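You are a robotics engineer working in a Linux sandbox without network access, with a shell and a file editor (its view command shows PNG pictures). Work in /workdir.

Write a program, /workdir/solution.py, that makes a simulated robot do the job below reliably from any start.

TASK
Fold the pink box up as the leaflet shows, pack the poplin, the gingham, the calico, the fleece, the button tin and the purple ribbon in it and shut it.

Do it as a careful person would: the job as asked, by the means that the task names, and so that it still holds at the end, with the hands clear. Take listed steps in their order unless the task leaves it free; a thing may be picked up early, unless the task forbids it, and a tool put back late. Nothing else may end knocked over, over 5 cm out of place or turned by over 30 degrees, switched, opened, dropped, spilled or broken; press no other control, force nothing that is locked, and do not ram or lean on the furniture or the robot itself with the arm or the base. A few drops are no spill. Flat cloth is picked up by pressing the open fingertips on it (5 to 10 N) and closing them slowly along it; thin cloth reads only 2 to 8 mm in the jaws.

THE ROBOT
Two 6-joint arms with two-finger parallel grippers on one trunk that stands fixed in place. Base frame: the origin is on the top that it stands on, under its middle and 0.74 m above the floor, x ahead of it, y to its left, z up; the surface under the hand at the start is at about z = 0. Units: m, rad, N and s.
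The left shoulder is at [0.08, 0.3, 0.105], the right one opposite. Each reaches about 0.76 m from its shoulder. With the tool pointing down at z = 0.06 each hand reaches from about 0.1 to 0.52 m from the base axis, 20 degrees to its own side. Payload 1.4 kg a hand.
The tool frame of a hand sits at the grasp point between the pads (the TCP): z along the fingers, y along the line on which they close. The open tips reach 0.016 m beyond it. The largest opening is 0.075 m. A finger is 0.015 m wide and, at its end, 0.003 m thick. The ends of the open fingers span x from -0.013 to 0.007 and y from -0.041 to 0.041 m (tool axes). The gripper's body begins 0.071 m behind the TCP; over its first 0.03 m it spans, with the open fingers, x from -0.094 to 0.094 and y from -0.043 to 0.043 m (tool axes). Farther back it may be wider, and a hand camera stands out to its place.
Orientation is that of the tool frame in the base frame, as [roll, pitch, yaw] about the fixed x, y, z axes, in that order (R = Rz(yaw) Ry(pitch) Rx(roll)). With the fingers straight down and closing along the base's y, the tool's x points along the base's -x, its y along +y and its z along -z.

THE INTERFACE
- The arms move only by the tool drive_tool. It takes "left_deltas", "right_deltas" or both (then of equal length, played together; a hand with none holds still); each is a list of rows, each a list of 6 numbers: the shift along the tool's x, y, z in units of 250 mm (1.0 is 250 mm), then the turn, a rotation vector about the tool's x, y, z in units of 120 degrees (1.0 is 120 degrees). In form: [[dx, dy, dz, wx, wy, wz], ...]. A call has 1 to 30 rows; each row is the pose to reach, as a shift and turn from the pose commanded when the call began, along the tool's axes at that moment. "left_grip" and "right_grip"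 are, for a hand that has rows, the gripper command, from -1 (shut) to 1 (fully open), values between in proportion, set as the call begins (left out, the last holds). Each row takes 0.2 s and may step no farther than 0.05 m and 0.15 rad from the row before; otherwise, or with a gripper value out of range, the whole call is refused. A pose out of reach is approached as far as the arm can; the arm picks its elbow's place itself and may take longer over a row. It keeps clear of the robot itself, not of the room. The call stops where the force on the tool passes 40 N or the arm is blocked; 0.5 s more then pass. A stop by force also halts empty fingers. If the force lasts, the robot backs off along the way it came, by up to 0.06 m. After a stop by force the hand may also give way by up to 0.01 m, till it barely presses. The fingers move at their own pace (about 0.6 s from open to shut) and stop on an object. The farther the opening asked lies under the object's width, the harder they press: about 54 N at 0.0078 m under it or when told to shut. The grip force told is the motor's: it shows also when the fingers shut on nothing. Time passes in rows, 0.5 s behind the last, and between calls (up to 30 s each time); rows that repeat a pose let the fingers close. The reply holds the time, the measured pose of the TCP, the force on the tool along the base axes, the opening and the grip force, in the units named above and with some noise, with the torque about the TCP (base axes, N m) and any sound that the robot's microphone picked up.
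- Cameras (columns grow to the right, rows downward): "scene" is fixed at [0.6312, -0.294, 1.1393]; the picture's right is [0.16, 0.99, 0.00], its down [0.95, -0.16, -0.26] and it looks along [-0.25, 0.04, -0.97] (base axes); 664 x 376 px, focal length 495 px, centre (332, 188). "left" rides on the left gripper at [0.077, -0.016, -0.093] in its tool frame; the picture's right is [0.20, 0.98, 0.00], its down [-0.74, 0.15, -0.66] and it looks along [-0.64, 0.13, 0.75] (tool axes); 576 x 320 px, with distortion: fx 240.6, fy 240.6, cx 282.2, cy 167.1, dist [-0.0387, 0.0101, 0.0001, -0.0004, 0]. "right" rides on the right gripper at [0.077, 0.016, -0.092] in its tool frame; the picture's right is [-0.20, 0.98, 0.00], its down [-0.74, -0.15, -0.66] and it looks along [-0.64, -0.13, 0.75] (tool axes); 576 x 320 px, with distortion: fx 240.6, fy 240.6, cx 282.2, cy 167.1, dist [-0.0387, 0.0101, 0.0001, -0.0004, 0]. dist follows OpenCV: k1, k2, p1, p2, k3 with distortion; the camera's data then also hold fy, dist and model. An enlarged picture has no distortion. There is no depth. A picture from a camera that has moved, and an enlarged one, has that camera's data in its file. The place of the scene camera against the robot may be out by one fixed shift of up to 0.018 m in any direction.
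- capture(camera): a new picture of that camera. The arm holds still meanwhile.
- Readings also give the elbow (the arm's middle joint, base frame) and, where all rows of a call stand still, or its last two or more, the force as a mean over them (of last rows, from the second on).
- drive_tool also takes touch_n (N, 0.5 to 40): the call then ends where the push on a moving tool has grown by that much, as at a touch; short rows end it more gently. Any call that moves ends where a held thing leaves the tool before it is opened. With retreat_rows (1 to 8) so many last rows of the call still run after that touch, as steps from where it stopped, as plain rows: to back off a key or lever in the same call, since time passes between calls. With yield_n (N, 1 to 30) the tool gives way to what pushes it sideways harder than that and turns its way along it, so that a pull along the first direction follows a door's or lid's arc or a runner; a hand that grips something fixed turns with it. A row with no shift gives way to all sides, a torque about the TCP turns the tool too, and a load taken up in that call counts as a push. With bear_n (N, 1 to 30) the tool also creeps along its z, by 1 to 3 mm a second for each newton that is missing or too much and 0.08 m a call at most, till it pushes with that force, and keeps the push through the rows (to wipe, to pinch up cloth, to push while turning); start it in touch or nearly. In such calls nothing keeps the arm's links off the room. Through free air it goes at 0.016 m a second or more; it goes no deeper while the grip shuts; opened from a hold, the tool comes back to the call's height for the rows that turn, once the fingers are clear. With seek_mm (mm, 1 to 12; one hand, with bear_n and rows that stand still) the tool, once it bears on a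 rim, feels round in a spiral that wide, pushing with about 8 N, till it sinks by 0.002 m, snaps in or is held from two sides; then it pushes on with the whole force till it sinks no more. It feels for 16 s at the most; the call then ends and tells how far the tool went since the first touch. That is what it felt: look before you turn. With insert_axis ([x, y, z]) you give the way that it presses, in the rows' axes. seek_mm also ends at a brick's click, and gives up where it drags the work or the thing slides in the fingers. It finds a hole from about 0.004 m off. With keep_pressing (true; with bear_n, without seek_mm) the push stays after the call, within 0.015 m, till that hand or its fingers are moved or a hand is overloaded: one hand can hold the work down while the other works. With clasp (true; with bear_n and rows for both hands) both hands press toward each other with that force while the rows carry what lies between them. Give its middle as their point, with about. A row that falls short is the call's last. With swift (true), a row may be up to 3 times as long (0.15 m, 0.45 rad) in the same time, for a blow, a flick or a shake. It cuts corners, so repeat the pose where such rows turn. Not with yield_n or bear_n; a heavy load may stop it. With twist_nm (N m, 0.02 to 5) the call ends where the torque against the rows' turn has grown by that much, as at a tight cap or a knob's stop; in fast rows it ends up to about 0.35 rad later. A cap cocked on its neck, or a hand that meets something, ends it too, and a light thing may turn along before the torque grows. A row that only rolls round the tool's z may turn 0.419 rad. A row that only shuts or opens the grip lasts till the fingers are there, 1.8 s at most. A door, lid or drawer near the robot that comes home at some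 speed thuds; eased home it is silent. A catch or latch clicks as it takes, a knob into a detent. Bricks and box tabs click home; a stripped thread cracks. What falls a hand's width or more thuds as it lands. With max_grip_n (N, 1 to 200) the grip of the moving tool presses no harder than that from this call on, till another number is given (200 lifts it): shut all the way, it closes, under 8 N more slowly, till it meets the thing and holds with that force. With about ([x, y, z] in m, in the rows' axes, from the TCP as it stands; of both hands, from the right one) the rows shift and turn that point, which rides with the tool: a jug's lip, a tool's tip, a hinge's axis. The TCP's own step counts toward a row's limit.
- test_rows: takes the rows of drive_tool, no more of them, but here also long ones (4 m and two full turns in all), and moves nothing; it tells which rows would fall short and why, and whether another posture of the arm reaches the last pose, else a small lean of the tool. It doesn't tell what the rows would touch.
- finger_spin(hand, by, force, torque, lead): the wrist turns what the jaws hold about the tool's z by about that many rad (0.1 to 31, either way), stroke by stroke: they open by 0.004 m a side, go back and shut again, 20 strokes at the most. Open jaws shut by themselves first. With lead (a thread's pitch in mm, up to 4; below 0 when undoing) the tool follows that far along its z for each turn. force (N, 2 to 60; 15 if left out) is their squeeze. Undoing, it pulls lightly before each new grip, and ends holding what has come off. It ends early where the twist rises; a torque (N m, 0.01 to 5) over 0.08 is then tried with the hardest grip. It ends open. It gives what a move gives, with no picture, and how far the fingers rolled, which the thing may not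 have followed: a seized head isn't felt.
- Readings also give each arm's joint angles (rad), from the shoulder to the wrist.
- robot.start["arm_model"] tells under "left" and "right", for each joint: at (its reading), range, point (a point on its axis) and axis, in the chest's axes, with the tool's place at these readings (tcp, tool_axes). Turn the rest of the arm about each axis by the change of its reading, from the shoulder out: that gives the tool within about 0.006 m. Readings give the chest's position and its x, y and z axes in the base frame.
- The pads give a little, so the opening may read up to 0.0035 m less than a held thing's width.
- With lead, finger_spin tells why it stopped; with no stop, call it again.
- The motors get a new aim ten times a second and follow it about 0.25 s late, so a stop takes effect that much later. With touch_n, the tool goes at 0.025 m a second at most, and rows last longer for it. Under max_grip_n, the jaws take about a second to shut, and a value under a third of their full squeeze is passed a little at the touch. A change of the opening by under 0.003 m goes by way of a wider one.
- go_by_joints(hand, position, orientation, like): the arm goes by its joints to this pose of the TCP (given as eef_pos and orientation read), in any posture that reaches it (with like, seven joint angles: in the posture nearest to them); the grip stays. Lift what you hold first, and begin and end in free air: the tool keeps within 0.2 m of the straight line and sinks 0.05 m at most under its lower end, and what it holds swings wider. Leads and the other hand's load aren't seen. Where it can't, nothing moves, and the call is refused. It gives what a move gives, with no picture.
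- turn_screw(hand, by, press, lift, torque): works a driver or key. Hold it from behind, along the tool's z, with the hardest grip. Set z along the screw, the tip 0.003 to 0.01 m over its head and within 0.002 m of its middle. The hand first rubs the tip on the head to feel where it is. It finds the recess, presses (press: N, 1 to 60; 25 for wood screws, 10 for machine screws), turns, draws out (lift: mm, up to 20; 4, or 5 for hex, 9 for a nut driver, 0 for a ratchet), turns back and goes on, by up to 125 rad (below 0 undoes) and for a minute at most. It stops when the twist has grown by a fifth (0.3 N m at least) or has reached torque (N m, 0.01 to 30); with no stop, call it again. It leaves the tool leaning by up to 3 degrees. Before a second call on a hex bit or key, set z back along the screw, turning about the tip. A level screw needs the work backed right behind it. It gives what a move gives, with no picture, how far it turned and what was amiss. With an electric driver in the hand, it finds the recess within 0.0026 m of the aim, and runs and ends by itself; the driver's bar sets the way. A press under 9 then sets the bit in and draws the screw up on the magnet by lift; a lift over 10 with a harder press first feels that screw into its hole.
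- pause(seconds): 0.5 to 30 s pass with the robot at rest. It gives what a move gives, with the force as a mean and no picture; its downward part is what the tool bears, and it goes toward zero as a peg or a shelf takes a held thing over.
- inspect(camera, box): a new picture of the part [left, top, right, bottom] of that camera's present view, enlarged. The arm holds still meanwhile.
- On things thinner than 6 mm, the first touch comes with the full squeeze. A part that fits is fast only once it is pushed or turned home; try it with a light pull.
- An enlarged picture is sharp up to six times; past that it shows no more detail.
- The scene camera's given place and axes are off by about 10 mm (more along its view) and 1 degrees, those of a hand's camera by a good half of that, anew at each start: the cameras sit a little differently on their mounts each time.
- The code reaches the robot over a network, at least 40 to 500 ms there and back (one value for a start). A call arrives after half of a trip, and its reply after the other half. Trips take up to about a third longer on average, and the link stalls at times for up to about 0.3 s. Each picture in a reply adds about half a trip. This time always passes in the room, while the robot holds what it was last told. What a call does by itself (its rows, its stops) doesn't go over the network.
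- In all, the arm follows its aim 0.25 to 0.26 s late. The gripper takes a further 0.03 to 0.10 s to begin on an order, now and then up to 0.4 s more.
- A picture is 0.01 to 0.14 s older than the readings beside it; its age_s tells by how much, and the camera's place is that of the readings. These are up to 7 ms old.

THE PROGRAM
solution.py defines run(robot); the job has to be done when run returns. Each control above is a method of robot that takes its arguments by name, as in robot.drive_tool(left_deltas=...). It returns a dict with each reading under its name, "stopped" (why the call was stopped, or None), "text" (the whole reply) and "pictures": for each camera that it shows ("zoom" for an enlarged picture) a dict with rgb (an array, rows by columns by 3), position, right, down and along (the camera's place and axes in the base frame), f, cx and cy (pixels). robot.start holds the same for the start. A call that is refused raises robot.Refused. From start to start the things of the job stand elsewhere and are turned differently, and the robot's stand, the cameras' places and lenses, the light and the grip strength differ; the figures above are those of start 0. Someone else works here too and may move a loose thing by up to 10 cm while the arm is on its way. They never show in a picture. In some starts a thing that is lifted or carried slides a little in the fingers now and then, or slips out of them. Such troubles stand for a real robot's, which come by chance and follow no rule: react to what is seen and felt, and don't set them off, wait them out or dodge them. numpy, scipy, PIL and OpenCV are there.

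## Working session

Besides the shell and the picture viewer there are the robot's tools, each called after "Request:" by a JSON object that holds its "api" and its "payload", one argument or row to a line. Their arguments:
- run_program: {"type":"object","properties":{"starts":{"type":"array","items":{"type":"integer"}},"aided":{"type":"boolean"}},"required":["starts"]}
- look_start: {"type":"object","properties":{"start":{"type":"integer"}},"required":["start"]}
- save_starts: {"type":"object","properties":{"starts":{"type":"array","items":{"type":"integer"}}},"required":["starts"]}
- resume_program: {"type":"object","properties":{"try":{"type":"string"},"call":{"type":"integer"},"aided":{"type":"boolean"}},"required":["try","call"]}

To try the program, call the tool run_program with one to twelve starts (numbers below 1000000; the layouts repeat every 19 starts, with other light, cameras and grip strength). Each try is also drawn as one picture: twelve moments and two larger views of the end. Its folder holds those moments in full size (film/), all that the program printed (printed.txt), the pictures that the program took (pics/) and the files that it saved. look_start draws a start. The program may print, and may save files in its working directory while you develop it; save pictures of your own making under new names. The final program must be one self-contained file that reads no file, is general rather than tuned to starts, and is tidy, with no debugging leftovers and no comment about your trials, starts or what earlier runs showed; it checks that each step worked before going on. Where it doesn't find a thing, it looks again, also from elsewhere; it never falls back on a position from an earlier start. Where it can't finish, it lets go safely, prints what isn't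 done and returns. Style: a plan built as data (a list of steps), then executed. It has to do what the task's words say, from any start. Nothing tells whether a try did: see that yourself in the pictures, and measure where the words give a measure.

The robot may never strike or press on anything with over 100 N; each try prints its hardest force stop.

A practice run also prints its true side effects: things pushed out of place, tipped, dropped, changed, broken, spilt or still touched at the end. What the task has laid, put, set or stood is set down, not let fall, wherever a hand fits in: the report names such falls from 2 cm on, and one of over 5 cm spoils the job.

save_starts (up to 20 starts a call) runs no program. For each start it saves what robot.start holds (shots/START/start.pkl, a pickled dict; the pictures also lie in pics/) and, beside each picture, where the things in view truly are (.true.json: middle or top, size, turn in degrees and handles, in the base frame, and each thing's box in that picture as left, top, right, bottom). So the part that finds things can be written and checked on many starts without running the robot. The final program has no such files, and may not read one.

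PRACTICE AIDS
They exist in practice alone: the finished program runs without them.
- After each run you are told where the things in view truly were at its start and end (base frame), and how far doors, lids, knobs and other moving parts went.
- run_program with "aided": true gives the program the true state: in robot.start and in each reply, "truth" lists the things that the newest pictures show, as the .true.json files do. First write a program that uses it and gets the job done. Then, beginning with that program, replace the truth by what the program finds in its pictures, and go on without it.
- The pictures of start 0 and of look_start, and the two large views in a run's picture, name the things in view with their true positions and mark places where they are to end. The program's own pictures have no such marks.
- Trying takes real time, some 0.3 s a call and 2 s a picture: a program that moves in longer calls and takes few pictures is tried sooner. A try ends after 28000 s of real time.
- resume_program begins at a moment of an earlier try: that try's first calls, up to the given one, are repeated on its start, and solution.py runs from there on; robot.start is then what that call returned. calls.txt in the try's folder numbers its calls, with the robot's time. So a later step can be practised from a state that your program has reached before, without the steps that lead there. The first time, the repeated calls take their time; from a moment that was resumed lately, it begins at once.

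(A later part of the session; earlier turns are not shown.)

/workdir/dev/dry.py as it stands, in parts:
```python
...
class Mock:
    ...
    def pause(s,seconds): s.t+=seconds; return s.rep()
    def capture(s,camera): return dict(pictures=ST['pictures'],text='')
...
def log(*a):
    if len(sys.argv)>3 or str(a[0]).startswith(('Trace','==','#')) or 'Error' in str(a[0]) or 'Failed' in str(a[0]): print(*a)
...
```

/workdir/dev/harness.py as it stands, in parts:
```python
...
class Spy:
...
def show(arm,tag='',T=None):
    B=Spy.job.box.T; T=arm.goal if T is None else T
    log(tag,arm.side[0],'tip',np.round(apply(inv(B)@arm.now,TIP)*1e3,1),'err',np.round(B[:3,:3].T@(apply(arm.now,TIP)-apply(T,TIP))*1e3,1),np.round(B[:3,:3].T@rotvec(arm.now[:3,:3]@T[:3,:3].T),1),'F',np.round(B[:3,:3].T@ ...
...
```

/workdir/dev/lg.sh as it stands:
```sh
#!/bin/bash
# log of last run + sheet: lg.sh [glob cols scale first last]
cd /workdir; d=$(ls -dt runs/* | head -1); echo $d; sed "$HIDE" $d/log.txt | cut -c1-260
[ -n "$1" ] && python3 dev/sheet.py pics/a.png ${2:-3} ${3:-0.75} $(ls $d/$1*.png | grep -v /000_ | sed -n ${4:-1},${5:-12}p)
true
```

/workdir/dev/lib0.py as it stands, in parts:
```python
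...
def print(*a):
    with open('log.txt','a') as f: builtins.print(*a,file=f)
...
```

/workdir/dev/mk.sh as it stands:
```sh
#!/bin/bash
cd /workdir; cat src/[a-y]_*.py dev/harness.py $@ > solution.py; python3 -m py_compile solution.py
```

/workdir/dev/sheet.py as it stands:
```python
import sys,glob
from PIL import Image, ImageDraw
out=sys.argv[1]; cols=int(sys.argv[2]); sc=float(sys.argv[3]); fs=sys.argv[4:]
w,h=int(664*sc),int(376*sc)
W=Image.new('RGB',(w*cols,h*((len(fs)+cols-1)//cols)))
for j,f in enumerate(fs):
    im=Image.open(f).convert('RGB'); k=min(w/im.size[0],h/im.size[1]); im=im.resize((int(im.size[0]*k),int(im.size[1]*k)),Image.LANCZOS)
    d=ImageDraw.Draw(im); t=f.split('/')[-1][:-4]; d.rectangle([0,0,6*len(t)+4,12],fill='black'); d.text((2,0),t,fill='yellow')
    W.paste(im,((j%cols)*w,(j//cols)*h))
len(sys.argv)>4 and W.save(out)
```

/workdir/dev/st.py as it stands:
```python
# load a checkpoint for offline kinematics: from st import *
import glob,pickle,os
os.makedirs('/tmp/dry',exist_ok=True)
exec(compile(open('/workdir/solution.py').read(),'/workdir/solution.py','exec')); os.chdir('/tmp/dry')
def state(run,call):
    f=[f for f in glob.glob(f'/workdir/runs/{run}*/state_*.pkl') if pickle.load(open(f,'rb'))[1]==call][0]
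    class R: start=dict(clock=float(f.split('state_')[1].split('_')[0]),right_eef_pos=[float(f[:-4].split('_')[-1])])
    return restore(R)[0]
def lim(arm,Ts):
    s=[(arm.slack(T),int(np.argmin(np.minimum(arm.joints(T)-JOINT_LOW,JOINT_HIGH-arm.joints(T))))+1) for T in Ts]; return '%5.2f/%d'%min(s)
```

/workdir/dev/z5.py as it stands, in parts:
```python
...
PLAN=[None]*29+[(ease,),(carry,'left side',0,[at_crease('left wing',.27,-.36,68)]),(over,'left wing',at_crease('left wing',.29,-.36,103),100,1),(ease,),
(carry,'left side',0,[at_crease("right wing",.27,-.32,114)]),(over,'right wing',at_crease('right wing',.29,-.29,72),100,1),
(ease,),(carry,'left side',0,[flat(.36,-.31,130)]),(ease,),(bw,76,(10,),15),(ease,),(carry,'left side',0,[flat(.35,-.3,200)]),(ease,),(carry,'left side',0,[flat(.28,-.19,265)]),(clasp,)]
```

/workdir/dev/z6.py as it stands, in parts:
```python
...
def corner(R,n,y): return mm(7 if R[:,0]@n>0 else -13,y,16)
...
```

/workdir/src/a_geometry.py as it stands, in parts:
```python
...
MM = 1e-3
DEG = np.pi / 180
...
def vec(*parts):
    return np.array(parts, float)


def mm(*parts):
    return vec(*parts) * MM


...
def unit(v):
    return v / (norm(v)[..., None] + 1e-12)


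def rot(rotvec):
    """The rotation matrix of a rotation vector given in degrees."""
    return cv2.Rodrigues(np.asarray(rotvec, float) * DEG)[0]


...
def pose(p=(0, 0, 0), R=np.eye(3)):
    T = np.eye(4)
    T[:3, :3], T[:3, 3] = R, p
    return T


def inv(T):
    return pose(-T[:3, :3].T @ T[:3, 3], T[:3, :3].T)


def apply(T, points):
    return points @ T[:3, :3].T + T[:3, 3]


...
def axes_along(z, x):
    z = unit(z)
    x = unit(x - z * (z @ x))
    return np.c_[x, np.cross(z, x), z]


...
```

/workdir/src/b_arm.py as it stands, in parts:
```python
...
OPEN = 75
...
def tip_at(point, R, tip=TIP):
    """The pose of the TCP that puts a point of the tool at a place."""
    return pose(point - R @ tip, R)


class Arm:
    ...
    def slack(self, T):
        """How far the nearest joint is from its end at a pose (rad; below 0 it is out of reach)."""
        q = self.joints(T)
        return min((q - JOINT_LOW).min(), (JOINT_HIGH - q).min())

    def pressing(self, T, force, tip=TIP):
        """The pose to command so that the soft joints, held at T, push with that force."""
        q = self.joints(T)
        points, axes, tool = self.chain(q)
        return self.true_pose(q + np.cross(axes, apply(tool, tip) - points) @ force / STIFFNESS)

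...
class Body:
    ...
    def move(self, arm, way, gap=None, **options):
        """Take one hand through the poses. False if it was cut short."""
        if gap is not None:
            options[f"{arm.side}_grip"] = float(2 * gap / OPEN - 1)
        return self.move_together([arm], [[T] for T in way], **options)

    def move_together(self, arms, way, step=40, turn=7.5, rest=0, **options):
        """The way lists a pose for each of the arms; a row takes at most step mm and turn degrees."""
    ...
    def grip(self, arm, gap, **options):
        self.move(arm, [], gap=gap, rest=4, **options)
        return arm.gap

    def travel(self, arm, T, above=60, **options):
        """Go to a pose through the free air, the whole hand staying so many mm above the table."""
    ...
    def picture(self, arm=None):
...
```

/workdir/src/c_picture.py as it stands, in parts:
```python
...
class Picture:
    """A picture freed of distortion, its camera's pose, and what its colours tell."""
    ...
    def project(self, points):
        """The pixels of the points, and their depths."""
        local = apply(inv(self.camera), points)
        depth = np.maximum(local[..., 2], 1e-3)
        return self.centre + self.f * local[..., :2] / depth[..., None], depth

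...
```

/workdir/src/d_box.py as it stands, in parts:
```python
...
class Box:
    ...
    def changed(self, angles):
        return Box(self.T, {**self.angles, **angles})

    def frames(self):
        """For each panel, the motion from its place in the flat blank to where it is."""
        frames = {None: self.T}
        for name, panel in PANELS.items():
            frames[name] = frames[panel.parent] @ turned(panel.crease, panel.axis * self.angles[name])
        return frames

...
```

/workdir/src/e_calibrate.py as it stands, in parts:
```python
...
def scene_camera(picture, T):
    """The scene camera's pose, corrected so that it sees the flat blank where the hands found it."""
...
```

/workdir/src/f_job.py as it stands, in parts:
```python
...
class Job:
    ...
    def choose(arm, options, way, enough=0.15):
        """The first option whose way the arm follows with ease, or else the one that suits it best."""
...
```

Request:
{"api": "resume_program", "payload": {
  "try": "057_start15",
  "call": 548,
  "aided": true
}}

```text
start 15: the program ran to its end; ended at 1135 s after 46 calls; force stops 0; side effects: none; picture: runs/058_start15/film.png
truly, at the start (base frame, m): pink box middle [0.313, -0.298, 0.002], turned 84.0 degrees; poplin middle [0.279, 0.215, 0.016], turned -35.0 degrees; gingham middle [0.367, 0.146, 0.016], turned -40.0 degrees; calico middle [0.231, 0.153, 0.016], turned -41.0 degrees; fleece middle [0.32, 0.084, 0.016], turned -36.0 degrees; button tin middle [0.189, 0.087, 0.017], turned -38.0 degrees; purple ribbon middle [0.268, 0.026, 0.017], turned -38.0 degrees; pink box front wall middle [0.404, -0.308, 0.002], turned to -0.0 degrees (shut 90.0, open 0.0); pink box wall top middle [0.426, -0.311, 0.002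], turned to -0.0 degrees (shut 90.0, open 0.0); pink box inner wall middle [0.448, -0.313, 0.002], turned to 0.0 degrees (shut 90.0, open 0.0); pink box right front ear middle [0.418, -0.188, 0.002], turned to 0.0 degrees (shut 90.0, open 0.0); pink box left front ear middle [0.391, -0.429, 0.002], turned to 0.0 degrees (shut 90.0, open 0.0); pink box right side middle [0.326, -0.178, 0.002], turned to 0.0 degrees (shut 90.0, open 0.0); pink box left side middle [0.299, -0.418, 0.002], turned to 0.0 degrees (shut 90.0, open 0.0); pink box back wall middle [0.222, -0.288, 0.002], turned to -0.0 degrees (shut 90.0, open 0.0); pink box right back ear middle [0.236, -0.168, 0.002], turned to 0.0 degrees (shut 90.0, open 0.0)
truly, at the end (base frame, m): pink box middle [0.284, -0.184, 0.002], turned -95.0 degrees; pink box inside top [0.286, -0.184, 0.003], turned -95.0 degrees; gingham middle [0.288, -0.183, 0.011], turned -6.0 degrees; calico middle [0.282, -0.239, 0.027], turned -5.0 degrees; fleece middle [0.287, -0.182, 0.027], turned -6.0 degrees; button tin middle [0.267, -0.121, 0.012], turned -38.0 degrees; purple ribbon middle [0.32, -0.127, 0.012], turned -38.0 degrees; goods board middle [0.276, 0.119, 0.004], turned -38.0 degrees; leaflet middle [0.048, -0.663, 0.133], turned 90.0 degrees; pink box right side middle [0.275, -0.285, 0.021], turned to 90.8 degrees (shut 90.0, open 0.0); pink box right lid wing middle [0.43, -0.306, 0.069], turned to 45.0 degrees (shut 90.0, open 0.0); pink box right back ear middle [0.345, -0.269, 0.021], turned to 88.0 degrees (shut 90.0, open 0.0); pink box wall top middle [0.216, -0.178, 0.041], turned to 81.8 degrees (shut 90.0, open 0.0); pink box back wall middle [0.372, -0.193, 0.012], turned to 33.8 degrees (shut 90.0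, open 0.0); pink box inner wall middle [0.22, -0.178, 0.022], turned to 97.1 degrees (shut 90.0, open 0.0); pink box left lid wing middle [0.449, -0.094, 0.071], turned to 54.5 degrees (shut 90.0, open 0.0)
truly, parts that move: pink box front wall turns from 90 (shut) to 0 (open) degrees: -0 at the start, -0 to 89.3 on the way, 89.3 at the end; pink box wall top turns from 90 (shut) to 0 (open) degrees: -0 at the start, -0 to 81.8 on the way, 81.8 at the end; pink box inner wall turns from 90 (shut) to 0 (open) degrees: 0 at the start, 0 to 97.1 on the way, 97.1 at the end; pink box right front ear turns from 90 (shut) to 0 (open) degrees: 0 at the start, 0 to 0 on the way, 0 at the end; pink box left front ear turns from 90 (shut) to 0 (open) degrees: 0 at the start, 0 to 89.5 on the way, 89.5 at the end; pink box right side turns from 90 (shut) to 0 (open) degrees: 0 at the start, 0 to 90.8 on the way, 90.8 at the end; pink box left side turns from 90 (shut) to 0 (open) degrees: 0 at the start, 0 to 88.4 on the way, 88.4 at the end; pink box back wall turns from 90 (shut) to 0 (open) degrees: -0 at the start, -0 to 33.8 on the way, 33.8 at the end
```

```bash
cd /workdir && HIDE='s/ \(FW\|WT\|IW\|.[FB]E\|[LR][SW]\|FL\)[0-9]\S*//g;/^#/d;/^ \[/d;/^ fit/d;/^over/d;/ease/d;s/ M \[[^]]*\]//' dev/lg.sh 'pics/*' 4 0.5 1 20
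```

```text
runs/058_start15
resumed 057_start15/state_1026.8_0.2721.pkl 1026.8
gripped r tip [-334.7  -84.1   19.2] err [-2.1  0.8  7.6] [-1.1  1.2 -0.4] F [ 0.6 -0.3  0. ] gap 43.2 T[[0.284, -0.184, 0.002] -95.0 0]
down r tip [54.6  4.1 29.9] err [-3.4 -0.9  6.9] [-0.5  1.3  0. ] F [-0.2  1.4  9.3] gap 43.2 T[[0.284, -0.184, 0.002] -95.0 0] BW34
  at [52.99  2.48 27.16] -5.0 0
== done 45 pack call 560 t 1055.3
gripped r tip [-273.2    9.1   18.3] err [-1.1 -1.1  6.6] [-1.   1.1 -0.2] F [ 0.7 -0.3 -0.1] gap 43.2 T[[0.284, -0.184, 0.002] -95.0 0] BW34
down r tip [-2.5  3.4 28.6] err [-2.5 -1.6  5.6] [-0.8  1.3 -0.1] F [-0.3  1.2  5.2] gap 43.2 T[[0.284, -0.184, 0.002] -95.0 0] BW34
  at [-4.23  2.15 27.08] -6.0 0
== done 46 pack call 571 t 1081.5
gripped r tip [-265.8 -120.2   18.1] err [-2.9  0.3  6.4] [-0.8  1.5 -0.3] F [-0.3  0.5 -0.1] gap 42.8 T[[0.284, -0.184, 0.002] -95.0 0] BW34
down r tip [-61.2 -20.2  12.8] err [-3.2 -0.2  5.8] [-0.5  1.5 -0.2] F [-0.5 -0.4  4.6] gap 42.8 T[[0.284, -0.184, 0.002] -95.0 0] BW34
  at [-63.08 -23.44  11.99] -38.0 0
== done 47 pack call 583 t 1109.8
gripped r tip [-212.1  -36.1   16.6] err [-2.6  0.1  4.8] [-0.7  1.4 -0.2] F [-0.6  0.5  0.5] gap 42.8 T[[0.284, -0.184, 0.002] -95.0 0]
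down r tip [-60.7  31.8  11.4] err [-2.7 -0.2  4.4] [-0.7  1.5 -0.1] F [-0.1  1.2  5.7] gap 42.8 T[[0.284, -0.184, 0.002] -95.0 0] BW34
  at [-62.04  29.89  12.  ] -38.0 0
== done 48 pack call 594 t 1135.1
```

View /workdir/pics/a.png

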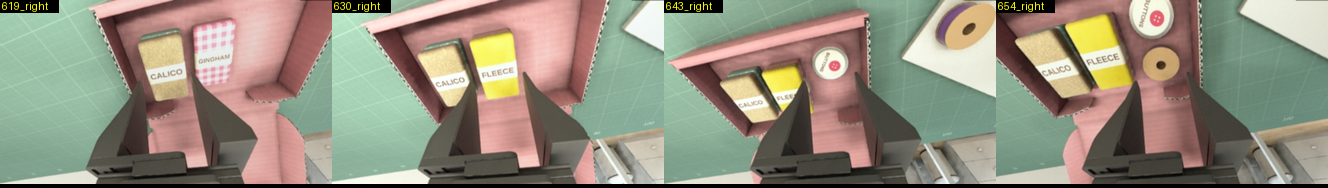

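```bash
cd /workdir && cat > dev/p2.py <<'E'
def lid_at(j,th,bw=None,**an):
    a0=j.box.angles['back wall']; bw=min(88,a0+.55*(th-a0)) if bw is None else bw
    return j.box.changed({'back wall':bw,'lid':th-bw,**an}).frames()
def st(j,arm,o,th,g,f=0,up=0,out=0,fn=0,back=0,lam=None):
    B=j.box.T; s=-1 if arm is j.left else 1; Fr=lid_at(j,th)['lid']; Fo=lid_at(j,max(th,138))['lid']
    lam=np.interp(th,[110,138],[o[2],o[0]]) if lam is None else lam
    J=Fo[:3,:3]@vec(-s*np.cos(28*DEG),0,-np.sin(28*DEG))
    D=B[:3,:3]@rot(X*lam)@-Z; z=unit(D-J*(D@J)); R=np.c_[np.cross(J*o[1],z),J*o[1],z]
    k=np.clip((th-lam-85)/30,0,1)
    p=(1-k)*(apply(Fr,mm(s*68,244,0))+z*.016)+k*apply(Fr,mm(s*63.5,212,0))
    T=tip_at(p+B[:3,:3]@mm(s*out,back,up),R,corner(R,Fo[:3,2],o[1]*g/2))
    return arm.pressing(T,-B[:3,0]*s*f+Fr[:3,2]*fn)
def rep(j,tag,pairs,*cams):
    j.body.picture()
    for c in cams: j.body.picture(c)
    for arm,T in pairs: show(arm,tag,T); Spy.fresh=set()
gr=lambda g:dict(left_grip=2*g/OPEN-1,right_grip=2*g/OPEN-1)
def swing2(j,t0=138):
    b=j.body; a0=j.box.angles['back wall']+j.box.angles['lid']
    way=lambda a,o:[st(j,a,o,a0,75,up=60,back=20),st(j,a,o,a0,75,back=20)]+[st(j,a,o,th,75,fn=.35*min(1,(th-a0)/60)) for th in np.linspace(a0,t0,14)]
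    j.os={a.side:j.choose(a,[(l,f,l2) for l2 in (0,10,15,20,25,30) for l in (0,10) for f in (1,-1)],lambda o:way(a,o)+[st(j,a,o,t0,35,4.5),st(j,a,o,165,35,4.5)],.06) for a in b.arms}; log('#',j.os)
    w=[way(a,j.os[a.side]) for a in b.arms]
    for a,ww in zip(b.arms,w): b.travel(a,ww[0],gap=75)
    w=list(zip(*w)); b.move_together(b.arms,w[:3],step=15,rest=1); rep(j,'hooked',zip(b.arms,w[2]),j.left)
    b.move_together(b.arms,w[3:11],step=12,rest=1); rep(j,'half',zip(b.arms,w[10]),j.left)
    b.move_together(b.arms,w[11:],step=12,rest=1); rep(j,'up',zip(b.arms,w[-1]),j.left)
def wings2(j,t0=138,t1=163,F=4.5,G=35):
    b=j.body; L=j.left
    at=lambda *p,**k:[st(j,a,j.os[a.side],*p,**k) for a in b.arms]
    for g,f in ((60,0),(52,.2),(45,.45),(40,.7),(G,1)): b.move_together(b.arms,[at(t0,g,F*f,fn=.35)],rest=1,**gr(g))
    rep(j,'squeezed',zip(b.arms,at(t0,G)),L)
    for th in (150,t1): b.move_together(b.arms,[at(th,G,F,fn=.5)],step=6,rest=1); rep(j,th,zip(b.arms,at(th,G)),L)
    b.move_together(b.arms,[at(t1,50,0,fn=.5)],rest=2,**gr(50)); rep(j,'opened',zip(b.arms,at(t1,50)),L)
    b.robot.pause(seconds=10)
    b.move_together(b.arms,[at(t1,50,up=15),at(t1,50,up=60,out=10)],step=8); rep(j,'off',[(L,None)],L)
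    b.robot.pause(seconds=30); rep(j,'30 s',[(L,None)],L)
PLAN[49:]=[(swing2,),(wings2,)]
E
dev/mk.sh dev/y[1-6].py dev/z[1-6].py dev/p[12].py && python3 dev/dry.py 058 594
```

```text
Trace choose:raise Failed(f"the work is out of the {arm.side} arm's reach") < swing2:j.os={a.side:j.choose(a,[(l,f,l2) for l2 in (0,10,15,20,25,30) for l i 
 Failed: the work is out of the left arm's reach
```

```bash
cd /workdir/dev; python3 -c "
from st import *
import st as S
j=state('058',594); st=S.__dict__['st']
for a in j.body.arms:
  for f in (1,-1):
    for l2 in (0,15,30,45):
      o=(0,f,l2); print(a.side,o,lim(a,[st(j,a,o,33,75,up=60,back=20)]),[lim(a,[st(j,a,o,th,75)]) for th in (33,50,70,90,110,125,138)],lim(a,[st(j,a,o,138,35,4.5)]),lim(a,[st(j,a,o,165,35,4.5)]))
"
```

```text
left (0, 1, 0) -0.22/3 ['-0.22/3', '-0.08/3', '-0.01/6', ' 0.07/6', ' 0.15/6', ' 0.21/6', ' 0.25/6']  0.26/6  0.07/6
left (0, 1, 15) -0.22/3 ['-0.03/6', ' 0.01/6', ' 0.08/6', ' 0.16/6', ' 0.26/6', ' 0.26/6', ' 0.25/6']  0.26/6  0.07/6
left (0, 1, 30) -0.01/6 [' 0.02/6', ' 0.06/6', ' 0.13/6', ' 0.23/6', ' 0.34/6', ' 0.31/6', ' 0.25/6']  0.26/6  0.07/6
left (0, 1, 45)  0.00/6 [' 0.03/6', ' 0.08/6', ' 0.16/6', ' 0.27/6', ' 0.41/6', ' 0.36/6', ' 0.25/6']  0.26/6  0.07/6
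left (0, -1, 0) -0.22/3 ['-0.22/3', '-0.22/3', '-0.22/3', ' 0.17/3', ' 0.42/4', ' 0.53/4', ' 0.62/4']  0.65/4  0.94/4
left (0, -1, 15) -0.22/3 ['-0.22/3', '-0.22/3', ' 0.12/3', ' 0.42/4', ' 0.55/4', ' 0.60/4', ' 0.62/4']  0.65/4  0.94/4
left (0, -1, 30) -0.22/3 [' 0.27/3', ' 0.34/3', ' 0.50/3', ' 0.60/4', ' 0.63/4', ' 0.64/4', ' 0.62/4']  0.65/4  0.94/4
left (0, -1, 45) -0.01/3 [' 0.60/3', ' 0.62/3', ' 0.71/3', ' 0.73/4', ' 0.71/4', ' 0.68/4', ' 0.62/4']  0.65/4  0.94/4
right (0, 1, 0) -0.10/4 [' 0.31/4', ' 0.25/4', ' 0.21/4', ' 0.22/4', ' 0.28/4', ' 0.32/4', ' 0.36/4']  0.35/4  0.46/4
right (0, 1, 15)  0.43/4 [' 0.70/4', ' 0.61/4', ' 0.53/4', ' 0.47/4', ' 0.47/4', ' 0.41/4', ' 0.36/4']  0.35/4  0.46/4
right (0, 1, 30)  0.79/4 [' 1.05/4', ' 0.92/4', ' 0.81/4', ' 0.71/4', ' 0.65/4', ' 0.49/4', ' 0.36/4']  0.35/4  0.46/4
right (0, 1, 45)  1.12/4 [' 0.95/3', ' 0.95/3', ' 0.91/3', ' 0.83/3', ' 0.72/3', ' 0.56/4', ' 0.36/4']  0.35/4  0.46/4
right (0, -1, 0) -0.74/6 ['-0.74/6', '-0.74/6', '-0.75/6', '-0.76/6', '-0.77/6', '-0.78/6', '-0.79/6'] -0.67/6 -1.09/6
right (0, -1, 15) -0.62/6 ['-0.62/6', '-0.61/6', '-0.61/6', '-0.60/6', '-0.59/6', '-0.69/6', '-0.79/6'] -0.67/6 -1.09/6
right (0, -1, 30) -0.53/6 ['-0.52/6', '-0.52/6', '-0.50/6', '-0.47/6', '-0.42/6', '-0.59/6', '-0.79/6'] -0.67/6 -1.09/6
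right (0, -1, 45) -0.48/6 ['-0.47/6', '-0.46/6', '-0.43/6', '-0.38/6', '-0.27/6', '-0.49/6', '-0.79/6'] -0.67/6 -1.09/6
```

```bash
cd /workdir && sed -i 's/a0,75,up=60,back=20),st(j,a,o,a0,75,back=20)/a0,75,up=48,back=8),st(j,a,o,a0,75,back=8)/; s/for l2 in (0,10,15,20,25,30)/for l2 in (0,10,15,20,25,30,35,40,45)/' dev/p2.py && dev/mk.sh dev/y[1-6].py dev/z[1-6].py dev/p[12].py && python3 dev/dry.py 058 594
```

```text
# {'left': (0, -1, 40), 'right': (0, 1, 0)}
== done 49 swing2 call 609 t 1163.1
== done 50 wings2 call 639 t 1232.0
```

Request:
{"api": "resume_program", "payload": {
  "try": "058_start15",
  "call": 594,
  "aided": true
}}

```text
start 15: the program ran to its end; ended at 1220 s after 45 calls; force stops 0; side effects: kit box lid is still touched; picture: runs/059_start15/film.png
truly, at the start (base frame, m): pink box middle [0.313, -0.298, 0.002], turned 84.0 degrees; poplin middle [0.279, 0.215, 0.016], turned -35.0 degrees; gingham middle [0.367, 0.146, 0.016], turned -40.0 degrees; calico middle [0.231, 0.153, 0.016], turned -41.0 degrees; fleece middle [0.32, 0.084, 0.016], turned -36.0 degrees; button tin middle [0.189, 0.087, 0.017], turned -38.0 degrees; purple ribbon middle [0.268, 0.026, 0.017], turned -38.0 degrees; pink box front wall middle [0.404, -0.308, 0.002], turned to -0.0 degrees (shut 90.0, open 0.0); pink box wall top middle [0.426, -0.311, 0.002], turned to -0.0 degrees (shut 90.0, open 0.0); pink box inner wall middle [0.448, -0.313, 0.002], turned to 0.0 degrees (shut 90.0, open 0.0); pink box right front ear middle [0.418, -0.188, 0.002], turned to 0.0 degrees (shut 90.0, open 0.0); pink box left front ear middle [0.391, -0.429, 0.002], turned to 0.0 degrees (shut 90.0, open 0.0); pink box right side middle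 [0.326, -0.178, 0.002], turned to 0.0 degrees (shut 90.0, open 0.0); pink box left side middle [0.299, -0.418, 0.002], turned to 0.0 degrees (shut 90.0, open 0.0); pink box back wall middle [0.222, -0.288, 0.002], turned to -0.0 degrees (shut 90.0, open 0.0); pink box right back ear middle [0.236, -0.168, 0.002], turned to 0.0 degrees (shut 90.0, open 0.0)
truly, at the end (base frame, m): pink box middle [0.249, -0.159, 0.002], turned -120.0 degrees; poplin middle [0.225, -0.209, 0.011], turned -29.0 degrees; pink box inside top [0.25, -0.16, 0.003], turned -120.0 degrees; gingham middle [0.253, -0.158, 0.011], turned -29.0 degrees; calico middle [0.225, -0.209, 0.027], turned -28.0 degrees; fleece middle [0.252, -0.158, 0.027], turned -29.0 degrees; button tin middle [0.254, -0.093, 0.012], turned -59.0 degrees; purple ribbon middle [0.303, -0.119, 0.012], turned -61.0 degrees; pink box right lid wing middle [0.254, -0.287, 0.074], turned to 41.7 degrees (shut 90.0, open 0.0); pink box lid flap middle [0.276, -0.175, 0.136], turned to 60.9 degrees (shut 90.0, open 0.0); pink box left lid wing middle [0.36, -0.099, 0.074], turned to 43.4 degrees (shut 90.0, open 0.0); pink box right back ear middle [0.27, -0.262, 0.021], turned to 87.9 degrees (shut 90.0, open 0.0); pink box left side middle [0.299, -0.071, 0.021], turned to 88.5 degrees (shut 90.0, open 0.0); pink box lid middle [0.316, -0.198, 0.076], turned to 94.3 degrees (shut 90.0, open 0.0); pink box right side middle [0.199, -0.248, 0.021], turned to 90.7 degrees (shut 90.0, open 0.0); pink box wall top middle [0.189, -0.126, 0.041], turned to 82.0 degrees (shut 90.0, open 0.0)
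truly, parts that move: pink box front wall turns from 90 (shut) to 0 (open) degrees: -0 at the start, -0 to -0 on the way, -0 at the end; pink box wall top turns from 90 (shut) to 0 (open) degrees: -0 at the start, -0 to 82 on the way, 82 at the end; pink box inner wall turns from 90 (shut) to 0 (open) degrees: 0 at the start, 0 to 97.1 on the way, 96.8 at the end; pink box right front ear turns from 90 (shut) to 0 (open) degrees: 0 at the start, 0 to 0 on the way, 0 at the end; pink box left front ear turns from 90 (shut) to 0 (open) degrees: 0 at the start, 0 to 89.5 on the way, 89.5 at the end; pink box right side turns from 90 (shut) to 0 (open) degrees: 0 at the start, 0 to 90.8 on the way, 90.7 at the end; pink box left side turns from 90 (shut) to 0 (open) degrees: 0 at the start, 0 to 88.5 on the way, 88.5 at the end; pink box back wall turns from 90 (shut) to 0 (open) degrees: -0 at the start, -0.1 to 54.5 on the way, -0.1 at the end
```

```bash
cd /workdir && HIDE='s/ \(FW\|WT\|IW\|.[FB]E\)[0-9]\S*//g;/^#/d;/^ \[/d;/^ fit/d;/^over/d;/ease/d;s/ M \[[^]]*\]//' dev/lg.sh 'pics/*' 4 0.5 1 20
```

```text
runs/059_start15
resumed 058_start15/state_1135.1_0.2719.pkl 1135.1
hooked l tip [-103.3  225.3   77.6] err [0.2 5.  4. ] [ 0.8 -0.6  0.3] F [0.5 1.6 0.7] gap 75.0 T[[0.273, -0.184, 0.002] -95.0 0] LS88 RS91 BW29 LW54 RW45 FL64
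hooked r tip [ 97.4 213.   58.3] err [-0.8 -0.3 -8.3] [-1.1  1.2 -0. ] F [0.2 1.5 0.3] gap 74.7 
half l tip [-103.7   73.3  146.3] err [-0.3  2.3 -1.8] [ 0.1  0.1 -0. ] F [0.9 0.8 0.7] gap 75.0 T[[0.197, -0.164, 0.002] -100.0 0] LS88 RS91 BW54 LID3 LW54 RW45 FL61
half r tip [ 97.7  67.5 131.1] err [-0.6  2.8 -3.9] [-0.6  1.2 -0.3] F [-0.2  0.7  0.5] gap 74.7 
up l tip [-90.8   8.9 115.5] err [ 9.  17.6 20.5] [ 3.6 -3.9  1.9] F [-2.2  0.3  4.1] gap 75.0 T[[0.185, -0.164, 0.002] -98.0 0] LS88 RS91 LID79 LW55 FL101
up r tip [ 91.9  25.8 111.9] err [-7.1 34.3 16.1] [ 7.5  4.5 -2.5] F [ 4.7  2.4 10.9] gap 75.0 
== done 49 swing2 call 609 t 1157.8
squeezed l tip [-65.2  -3.2 127.3] err [16.1 -2.7 24.1] [ 1.  -5.7 -1.5] F [-5.9 -1.4  3.3] gap 37.3 T[[0.189, -0.16, 0.002] -100.0 1] LS88 RS91 LID89 LW55 FL89
squeezed r tip [ 79.6  14.9 105.2] err [-1.7 15.4  2. ] [3.7 2.2 0.8] F [5.2 2.3 2.9] gap 35.2 
150 l tip [-64.1 -13.2 121.9] err [16.6 -1.5 36.7] [ 1.3 -6.5 -1.5] F [-5.4 -0.9  8. ] gap 35.9 T[[0.194, -0.159, 0.002] -103.0 0] LS88 RS91 LID97 LW55 RW46 FL87
150 r tip [78.5  4.2 88.9] err [-2.3 15.9  3.7] [3.7 1.6 0.4] F [3.6 2.4 2.6] gap 35.2 
163 l tip [-63.5 -26.7 111.6] err [16.6 -7.3 48.1] [ 0.6 -8.  -3.3] F [-8.8 -2.6 10.9] gap 35.4 T[[0.204, -0.159, 0.002] -108.0 0] LS88 RS91 LID110 LW55 RW46 FL81
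163 r tip [82.3 -6.8 61.3] err [ 2.3 12.6 -2.2] [3.  0.6 1.2] F [4.2 2.1 1.3] gap 35.4 
opened l tip [-76.6 -30.   83.7] err [10.1 -9.6 23.6] [-1. -4. -2.] F [-1.4 -2.6  4.2] gap 50.6 T[[0.237, -0.163, 0.002] -117.0 0] LS88 RS91 LID127 LW38 RW43 FL81
opened r tip [ 86.7 -18.7  56.1] err [ 0.1  1.7 -4.1] [-0.5  0.8  0.1] F [-0.1  0.8  0.1] gap 50.4 
off l tip [-95.7 -23.  116.2] err [ 1.  -2.5 -3.9] [-0.8 -0.1 -0. ] F [ 0.1 -0.1 -0.2] gap 50.6 T[[0.249, -0.159, 0.002] -120.0 0] LS88 RS91 LID95 LW43 RW42 FL61
30 s l tip [-95.6 -22.3 117.6] err [ 1.  -1.9 -2.5] [-0.6 -0.2 -0. ] F [ 0.5  0.1 -0.3] gap 50.6 T[[0.249, -0.159, 0.002] -120.0 0] LS88 RS91 LID94 LW43 RW42 FL61
== done 50 wings2 call 639 t 1220.3
```

View /workdir/pics/a.png

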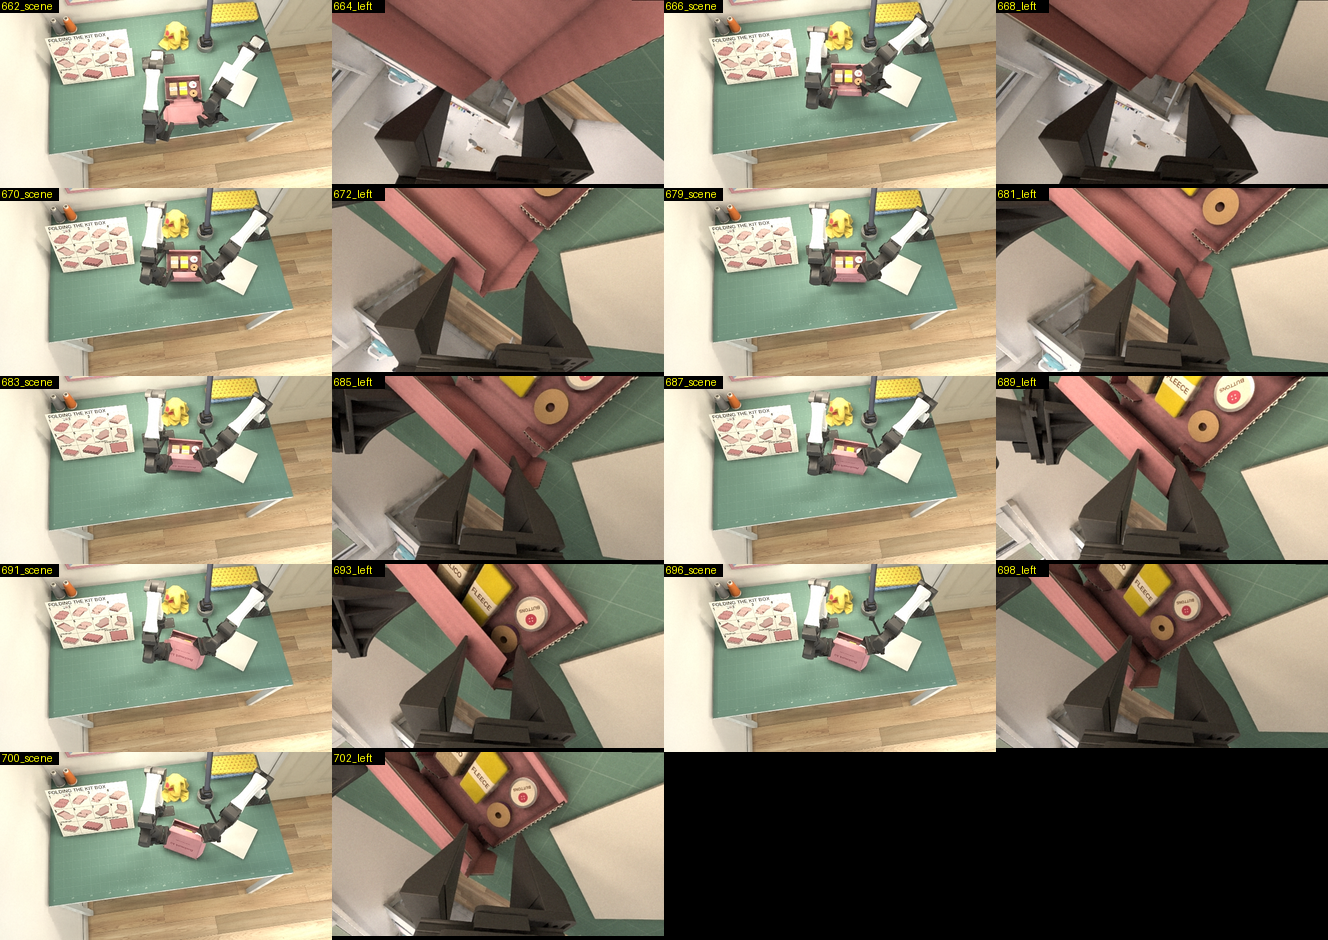

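```bash
cd /workdir && cat dev/z7.py; cat > dev/p3.py <<'E'
def swing3(j,t0=132,t1=140):
    b=j.body; B=j.box.T; L,Rr=j.left,j.right; a0=j.box.angles['back wall']+j.box.angles['lid']
    def hold(l,d): R=B[:3,:3]@rot(X*l)@axes_along(-Z,Y); return tip_at(apply(B,mm(-101.7,-45,24))-R[:,2]*d*MM,R)
    l=j.choose(L,(40,35,45),lambda l:[hold(l,0),hold(l,50)],.06); log('# hold',l,L.slack(hold(l,0)))
    way=lambda a,o:[st(j,a,o,a0,75,up=55,back=20),st(j,a,o,a0,75,back=20)]+[st(j,a,o,th,75,fn=.7*min(1,(th-a0)/60)) for th in np.linspace(a0,t1,14)]
    end=lambda a,o:[st(j,a,o,t1,75,up=30),st(j,a,o,t0,35,4.5),st(j,a,o,165,35,4.5)]
    opts=[(l,f,l2) for l2 in (0,10,15,20,25,30,35,40,45) for l in (0,10) for f in (1,-1)]
    j.os={'left':j.choose(L,opts,lambda o:end(L,o),.06),'right':j.choose(Rr,opts,lambda o:way(Rr,o)+end(Rr,o),.06)}; log('#',j.os)
    w=way(Rr,j.os['right']); b.travel(Rr,w[0],gap=75)
    b.travel(L,hold(l,50),gap=24); b.move(L,[hold(l,0)],step=15); b.grip(L,0); show(L,'hold')
    b.move(Rr,w[1:],step=12,rest=1); rep(j,'up',[(Rr,st(j,Rr,j.os['right'],t1,75))],L)
    b.grip(L,20); o=j.os['left']; out=pose(B[:3,:3]@mm(-90,0,10))
    b.move(L,[hold(l,50),out@hold(l,50)],step=15); rep(j,'free',[(Rr,st(j,Rr,j.os['right'],t1,75))],L)
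    b.move(L,[st(j,L,o,t1,75,up=20,out=70),st(j,L,o,t1,75,up=20),st(j,L,o,t1,75)],gap=75,step=20)
    at=[st(j,a,j.os[a.side],t0,75,fn=.35) for a in b.arms]
    b.move_together(b.arms,[at],step=8,rest=1); rep(j,'both',zip(b.arms,at),L)
PLAN[49:]=[(swing3,),(wings2,132)]
E
dev/mk.sh dev/y[1-6].py dev/z[1-6].py dev/p[123].py && python3 dev/dry.py 058 594
```

```text
def meet(j,ways):
    k={a.side+'_deltas':[np.r_[T[:3,3]/.25,rotvec(T[:3,:3])/120].tolist() for T in [inv(a.command)@a.chain(a.joints(T))[2] for T in w]] for a,w in ways}
    r=j.body.robot.r.test_rows(**k); return r
def scan(j):
    b=j.body; B=j.box.T; L,Rr=j.left,j.right
    def hook(lam,th,x,tilt):
        F=lidf(j,th)['lid']; R=B[:3,:3]@rot(Y*tilt)@rot(X*lam[0])@rot(Z*lam[1])@DOWN; y=25*np.sign(R[:,1]@B[:3,1])
        return b.within_reach(Rr,tip_at(apply(F,mm(x,230,0)),R,mm(0,y,16)))
    H={'fw%d%d'%(l,f):j.on_panel(j.box,'front wall',55,24,l*f,f) for l in (45,55) for f in (1,-1)}
    H.update({'ls%d'%f:j.on_panel(j.box,'left side',38,24,45*f,f) for f in (1,-1)})
    b.travel(Rr,hook((15,180),50,60,0),above=150)
    for n,h in H.items():
        if L.slack(h)<0: log(n,'unreachable'); continue
        out=[]
        for sp in (180,0):
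            for x,tilt in ((20,0),(65,0),(65,20)):
                ths=list(range(50,146,8)); W=[hook((15,sp),t,x,tilt) for t in ths]
                if min(Rr.slack(T) for T in W)<0: out.append('x'); continue
                pre=Rr.swing_to(Rr.goal,W[0])[::4]; pl=L.swing_to(L.goal,h); pl=[pl[int(i)] for i in np.linspace(0,len(pl)-1,12)]; pre=(pre+[W[0]]*12)[:12]
                r=meet(j,[(L,pl+[h]*len(W)),(Rr,pre+W)]); t=r['text']
                import re; m=re.search(r'row (\d+)',t); out.append((50+8*(int(m[1])-13)) if m else 'ok')
        log(n,h[:3,0],out)
    log(r['text'][:500],list(r))
PLAN[43:]=[(scan,)]
# hold 40 0.22916463132602694
# {'left': (0, 1, 0), 'right': (0, 1, 10)}
== done 49 swing3 call 615 t 1173.5
== done 50 wings2 call 645 t 1243.2
```

Request:
{"api": "resume_program", "payload": {
  "try": "058_start15",
  "call": 594,
  "aided": true
}}

```text
start 15: the program ran to its end; ended at 1238 s after 51 calls; force stops 0; side effects: kit box lid is still touched; picture: runs/060_start15/film.png
truly, at the start (base frame, m): pink box middle [0.313, -0.298, 0.002], turned 84.0 degrees; poplin middle [0.279, 0.215, 0.016], turned -35.0 degrees; gingham middle [0.367, 0.146, 0.016], turned -40.0 degrees; calico middle [0.231, 0.153, 0.016], turned -41.0 degrees; fleece middle [0.32, 0.084, 0.016], turned -36.0 degrees; button tin middle [0.189, 0.087, 0.017], turned -38.0 degrees; purple ribbon middle [0.268, 0.026, 0.017], turned -38.0 degrees; pink box front wall middle [0.404, -0.308, 0.002], turned to -0.0 degrees (shut 90.0, open 0.0); pink box wall top middle [0.426, -0.311, 0.002], turned to -0.0 degrees (shut 90.0, open 0.0); pink box inner wall middle [0.448, -0.313, 0.002], turned to 0.0 degrees (shut 90.0, open 0.0);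 pink box right front ear middle [0.418, -0.188, 0.002], turned to 0.0 degrees (shut 90.0, open 0.0); pink box left front ear middle [0.391, -0.429, 0.002], turned to 0.0 degrees (shut 90.0, open 0.0); pink box right side middle [0.326, -0.178, 0.002], turned to 0.0 degrees (shut 90.0, open 0.0); pink box left side middle [0.299, -0.418, 0.002], turned to 0.0 degrees (shut 90.0, open 0.0); pink box back wall middle [0.222, -0.288, 0.002], turned to -0.0 degrees (shut 90.0, open 0.0); pink box right back ear middle [0.236, -0.168, 0.002], turned to 0.0 degrees (shut 90.0, open 0.0)
truly, at the end (base frame, m): pink box middle [0.194, -0.145, 0.002], turned -133.0 degrees; pink box inside top [0.195, -0.146, 0.003], turned -133.0 degrees; gingham middle [0.198, -0.149, 0.011], turned -44.0 degrees; calico middle [0.157, -0.188, 0.027], turned -43.0 degrees; fleece middle [0.198, -0.148, 0.027], turned -44.0 degrees; button tin middle [0.219, -0.086, 0.012], turned -76.0 degrees; purple ribbon middle [0.257, -0.125, 0.012], turned -76.0 degrees; pink box right lid wing middle [0.191, -0.289, 0.106], turned to 45.1 degrees (shut 90.0, open 0.0); pink box lid middle [0.271, -0.217, 0.101], turned to 11.5 degrees (shut 90.0, open 0.0); pink box left lid wing middle [0.335, -0.132, 0.106], turned to 54.5 degrees (shut 90.0, open 0.0); pink box lid flap middle [0.275, -0.22, 0.176], turned to 60.5 degrees (shut 90.0, open 0.0); pink box left side middle [0.263, -0.07, 0.021], turned to 88.4 degrees (shut 90.0, open 0.0); pink box left back ear middle [0.299, -0.134, 0.021], turned to 86.8 degrees (shut 90.0, open 0.0); pink box right back ear middle [0.19, -0.249, 0.021], turned to 88.5 degrees (shut 90.0, open 0.0); pink box back wall middle [0.252, -0.199, 0.019], turned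 to 63.9 degrees (shut 90.0, open 0.0); pink box wall top middle [0.143, -0.098, 0.041], turned to 82.3 degrees (shut 90.0, open 0.0)
truly, parts that move: pink box front wall turns from 90 (shut) to 0 (open) degrees: -0 at the start, -0 to 89.3 on the way, 89.3 at the end; pink box wall top turns from 90 (shut) to 0 (open) degrees: -0 at the start, -0 to 82.3 on the way, 82.3 at the end; pink box inner wall turns from 90 (shut) to 0 (open) degrees: 0 at the start, 0 to 97.1 on the way, 96.6 at the end; pink box right front ear turns from 90 (shut) to 0 (open) degrees: 0 at the start, 0 to 0 on the way, 0 at the end; pink box left front ear turns from 90 (shut) to 0 (open) degrees: 0 at the start, 0 to 89.5 on the way, 89.5 at the end; pink box right side turns from 90 (shut) to 0 (open) degrees: 0 at the start, 0 to 90.8 on the way, 90.8 at the end; pink box left side turns from 90 (shut) to 0 (open) degrees: 0 at the start, 0 to 88.4 on the way, 88.4 at the end; pink box back wall turns from 90 (shut) to 0 (open) degrees: -0 at the start, -0 to 90.6 on the way, 63.9 at the end
```

```bash
cd /workdir && HIDE='s/ \(FW\|WT\|IW\|.[FB]E\)[0-9]\S*//g;/^#/d;/^ \[/d;/^ fit/d;/^over/d;/ease/d;s/ M \[[^]]*\]//' dev/lg.sh 'pics/*' 4 0.5 1 20
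```

```text
runs/060_start15
resumed 058_start15/state_1135.1_0.2719.pkl 1135.1
hold l tip [-92.4 -41.9  45.4] err [ 9.3  3.1 21.4] [ 3.1 -2.9  0. ] F [-0.4 -1.4  4.2] gap 0.0 T[[0.299, -0.194, 0.002] -99.0 0] LS88 BW34 RW45 FL60
up r tip [102.3  -2.6  90.7] err [ 3.4  6.1 -2.5] [ 0.3  0.1 -0.4] F [0.5 1.1 1.3] gap 74.7 T[[0.257, -0.2, 0.002] -121.0 0] LS88 RS91 BW91 LID21 LW54 RW46 FL61
free r tip [101.7  -5.9  91.2] err [ 2.8  2.8 -2. ] [-0.4  0.3 -0.4] F [-0.   0.9  0.9] gap 74.7 T[[0.224, -0.179, 0.002] -132.0 0] LS88 RS91 BW75 LID13 RW45 FL61
both l tip [-101.6    3.4  100.5] err [ 0.1 -1.2 -1.4] [ 0.2 -0.1 -0.4] F [-0.5 -0.4 -0.1] gap 75.0 T[[0.224, -0.179, 0.002] -132.0 0] LS88 RS91 BW74 LID13 LW54 RW45 FL61
both r tip [99.4  0.1 98.8] err [ 0.3  0.8 -4.6] [-0.7  1.4 -0.2] F [ 0.5  0.  -0.3] gap 74.7 
== done 49 swing3 call 615 t 1175.2
squeezed l tip [-57.8   9.4 120.4] err [25.5 -3.6  9.7] [ 0.2 -5.4 -1.9] F [-0.8 -0.2 -0.1] gap 35.0 T[[0.218, -0.169, 0.002] -130.0 0] LS88 RS91 BW73 LID13 LW54 RW45 FL60
squeezed r tip [ 67.9   2.6 110.4] err [-13.5  -4.7  -0.5] [-1.6  4.8  0.9] F [ 0.4  0.1 -0.7] gap 34.5 
150 l tip [-57.4  -8.   93.8] err [24.9 -2.1  8.6] [ 0.1 -5.  -1.5] F [0.8 0.7 0.3] gap 35.0 T[[0.2, -0.153, 0.002] -133.0 0] LS88 BW69 LID12 LW54 RW45 FL60
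150 r tip [ 65.8 -13.9  89.1] err [-15.   -2.1   3.9] [-1.2  5.2  0.6] F [0.1 0.2 0.5] gap 34.7 
163 l tip [-56.8 -16.6  74. ] err [24.2 -3.2 10.5] [ 0.2 -4.7 -1.8] F [0.7 0.2 0.1] gap 35.0 T[[0.198, -0.151, 0.002] -133.0 0] LS88 BW69 LID12 LW54 RW45 FL60
163 r tip [ 66.  -22.1  67.2] err [-14.1  -2.8   3.8] [-0.9  5.1  0.3] F [-0.1  0.3  0.7] gap 34.5 
opened l tip [-89.1 -18.   55.7] err [-1.5 -3.5 -4.4] [-0.8  0.6 -0.2] F [0.5 0.3 0.2] gap 49.9 T[[0.195, -0.145, 0.002] -132.0 0] LS88 BW64 LID12 LW54 RW45 FL60
opened r tip [ 85.5 -20.9  57.4] err [-1.2 -0.6 -2.8] [-0.7  1.4 -0.4] F [-0.3  0.6  0.1] gap 49.7 
off l tip [-97.3 -15.2 116.7] err [ 0.3 -0.8 -3.4] [-0.1  0.6 -0.2] F [ 0.2 -0.1 -0.5] gap 49.9 T[[0.194, -0.145, 0.002] -133.0 0] LS88 BW64 LID12 LW54 RW45 FL60
30 s l tip [-97.2 -14.6 117.6] err [ 0.4 -0.2 -2.5] [-0.1  0.5 -0.1] F [ 0.4 -0.3 -0.3] gap 49.9 T[[0.194, -0.145, 0.002] -133.0 0] LS88 BW64 LID12 LW54 RW45 FL60
== done 50 wings2 call 645 t 1238.1
```

View /workdir/pics/a.png

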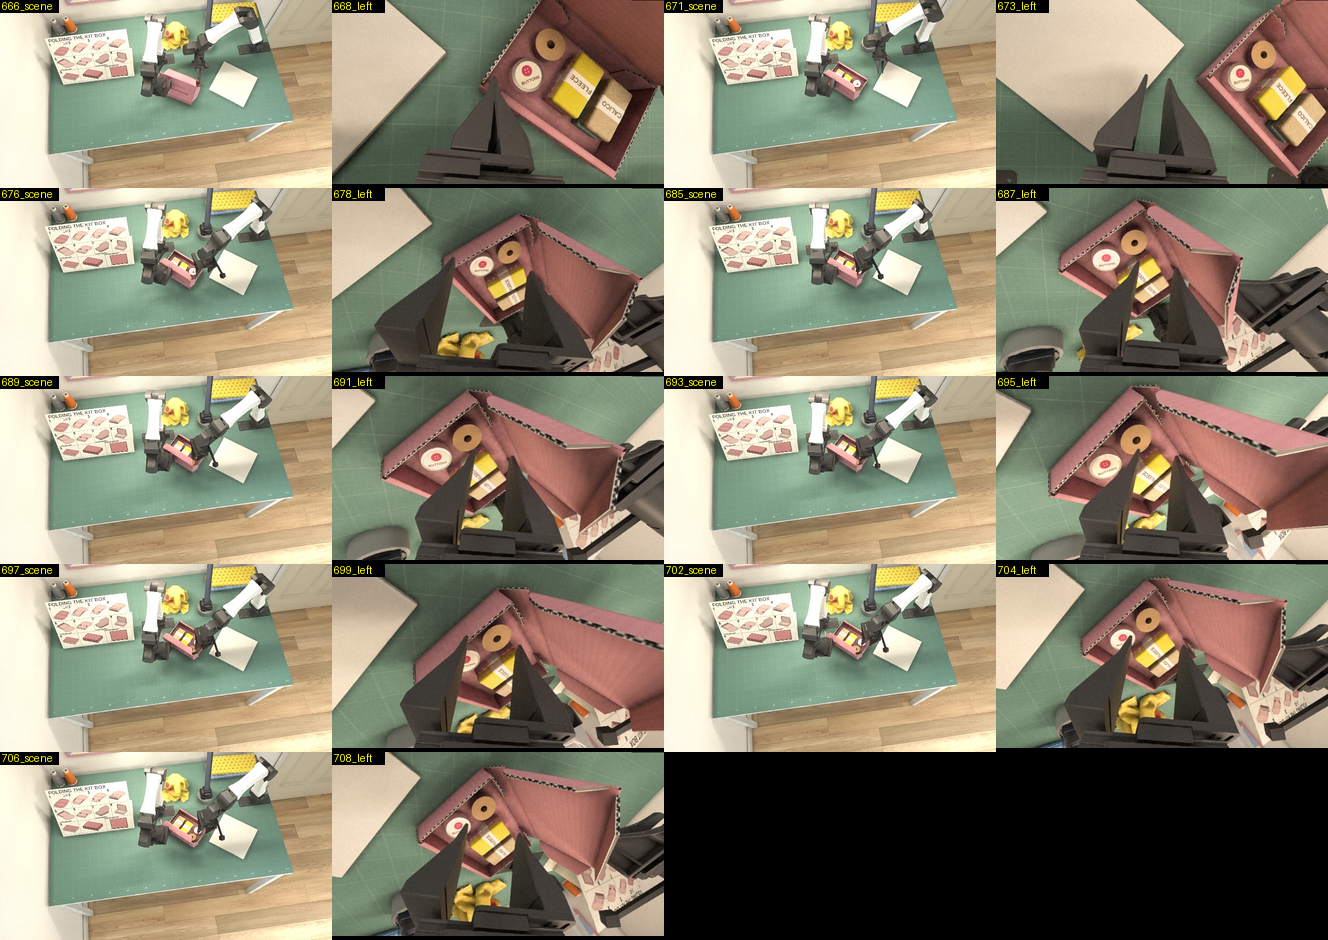

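```bash
cd /workdir && cat > dev/p4.py <<'E'
def shape(j):
    b=j.body; a=j.right; out=[]
    for roll,g in ((90,40),(0,40),(0,75),(0,0)):
        c=vec(.43,-.52,.11); e=unit(b.scene_camera[:3,3]-c); z=unit(vec(1,-.55,0)); z=unit(z-e*(z@e))
        T=max((pose(c+z*.06,axes_along(z,e*s)@rot(Z*roll)) for s in (1,-1)),key=a.slack)
        b.travel(a,T,gap=g); p=b.picture(); u,v=p.project(c)[0]
        if not hasattr(b.robot.r,'inspect'): continue
        d=b.robot.inspect(camera='scene',box=[int(u-100),int(v-57),int(u+100),int(v+57)])['pictures']['zoom']; P=Picture(d)
        P.camera=b.scene_camera@inv(Picture(b.robot.capture(camera='scene')['pictures']['scene']).camera)@P.camera
        A,Bq=np.meshgrid(np.arange(-130,130,.4),np.arange(-170,30,.4)); ax=X if roll else Y
        px=P.project(apply(a.now,(A[...,None]*ax+Bq[...,None]*Z)*MM))[0].astype(np.float32)
        im=np.ascontiguousarray((255*(cv2.remap(P.rgb,px[...,0],px[...,1],cv2.INTER_LINEAR)/255)**.6).astype(np.uint8)[...,::-1])
        for t in range(-120,130,20): cv2.line(im,(int((t+130)/.4),0),(int((t+130)/.4),500),(0,0,255) if t==0 else (255,200,0),1); cv2.putText(im,str(t),(int((t+130)/.4)-12,495),0,.4,(0,0,0))
        for t in range(-160,30,20): cv2.line(im,(0,int((t+170)/.4)),(650,int((t+170)/.4)),(0,0,255) if t==0 else (255,200,0),1); cv2.putText(im,str(t),(0,int((t+170)/.4)),0,.4,(0,0,0))
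        out.append(im)
    if out: cv2.imwrite('hand.png',np.vstack([np.hstack(out[:2]),np.hstack(out[2:])]))
PLAN[49:]=[(shape,)]
E
dev/mk.sh dev/y[1-6].py dev/z[1-6].py dev/p[1234].py && python3 dev/dry.py 058 594
```

```text
== done 49 shape call 604 t 1154.3
```

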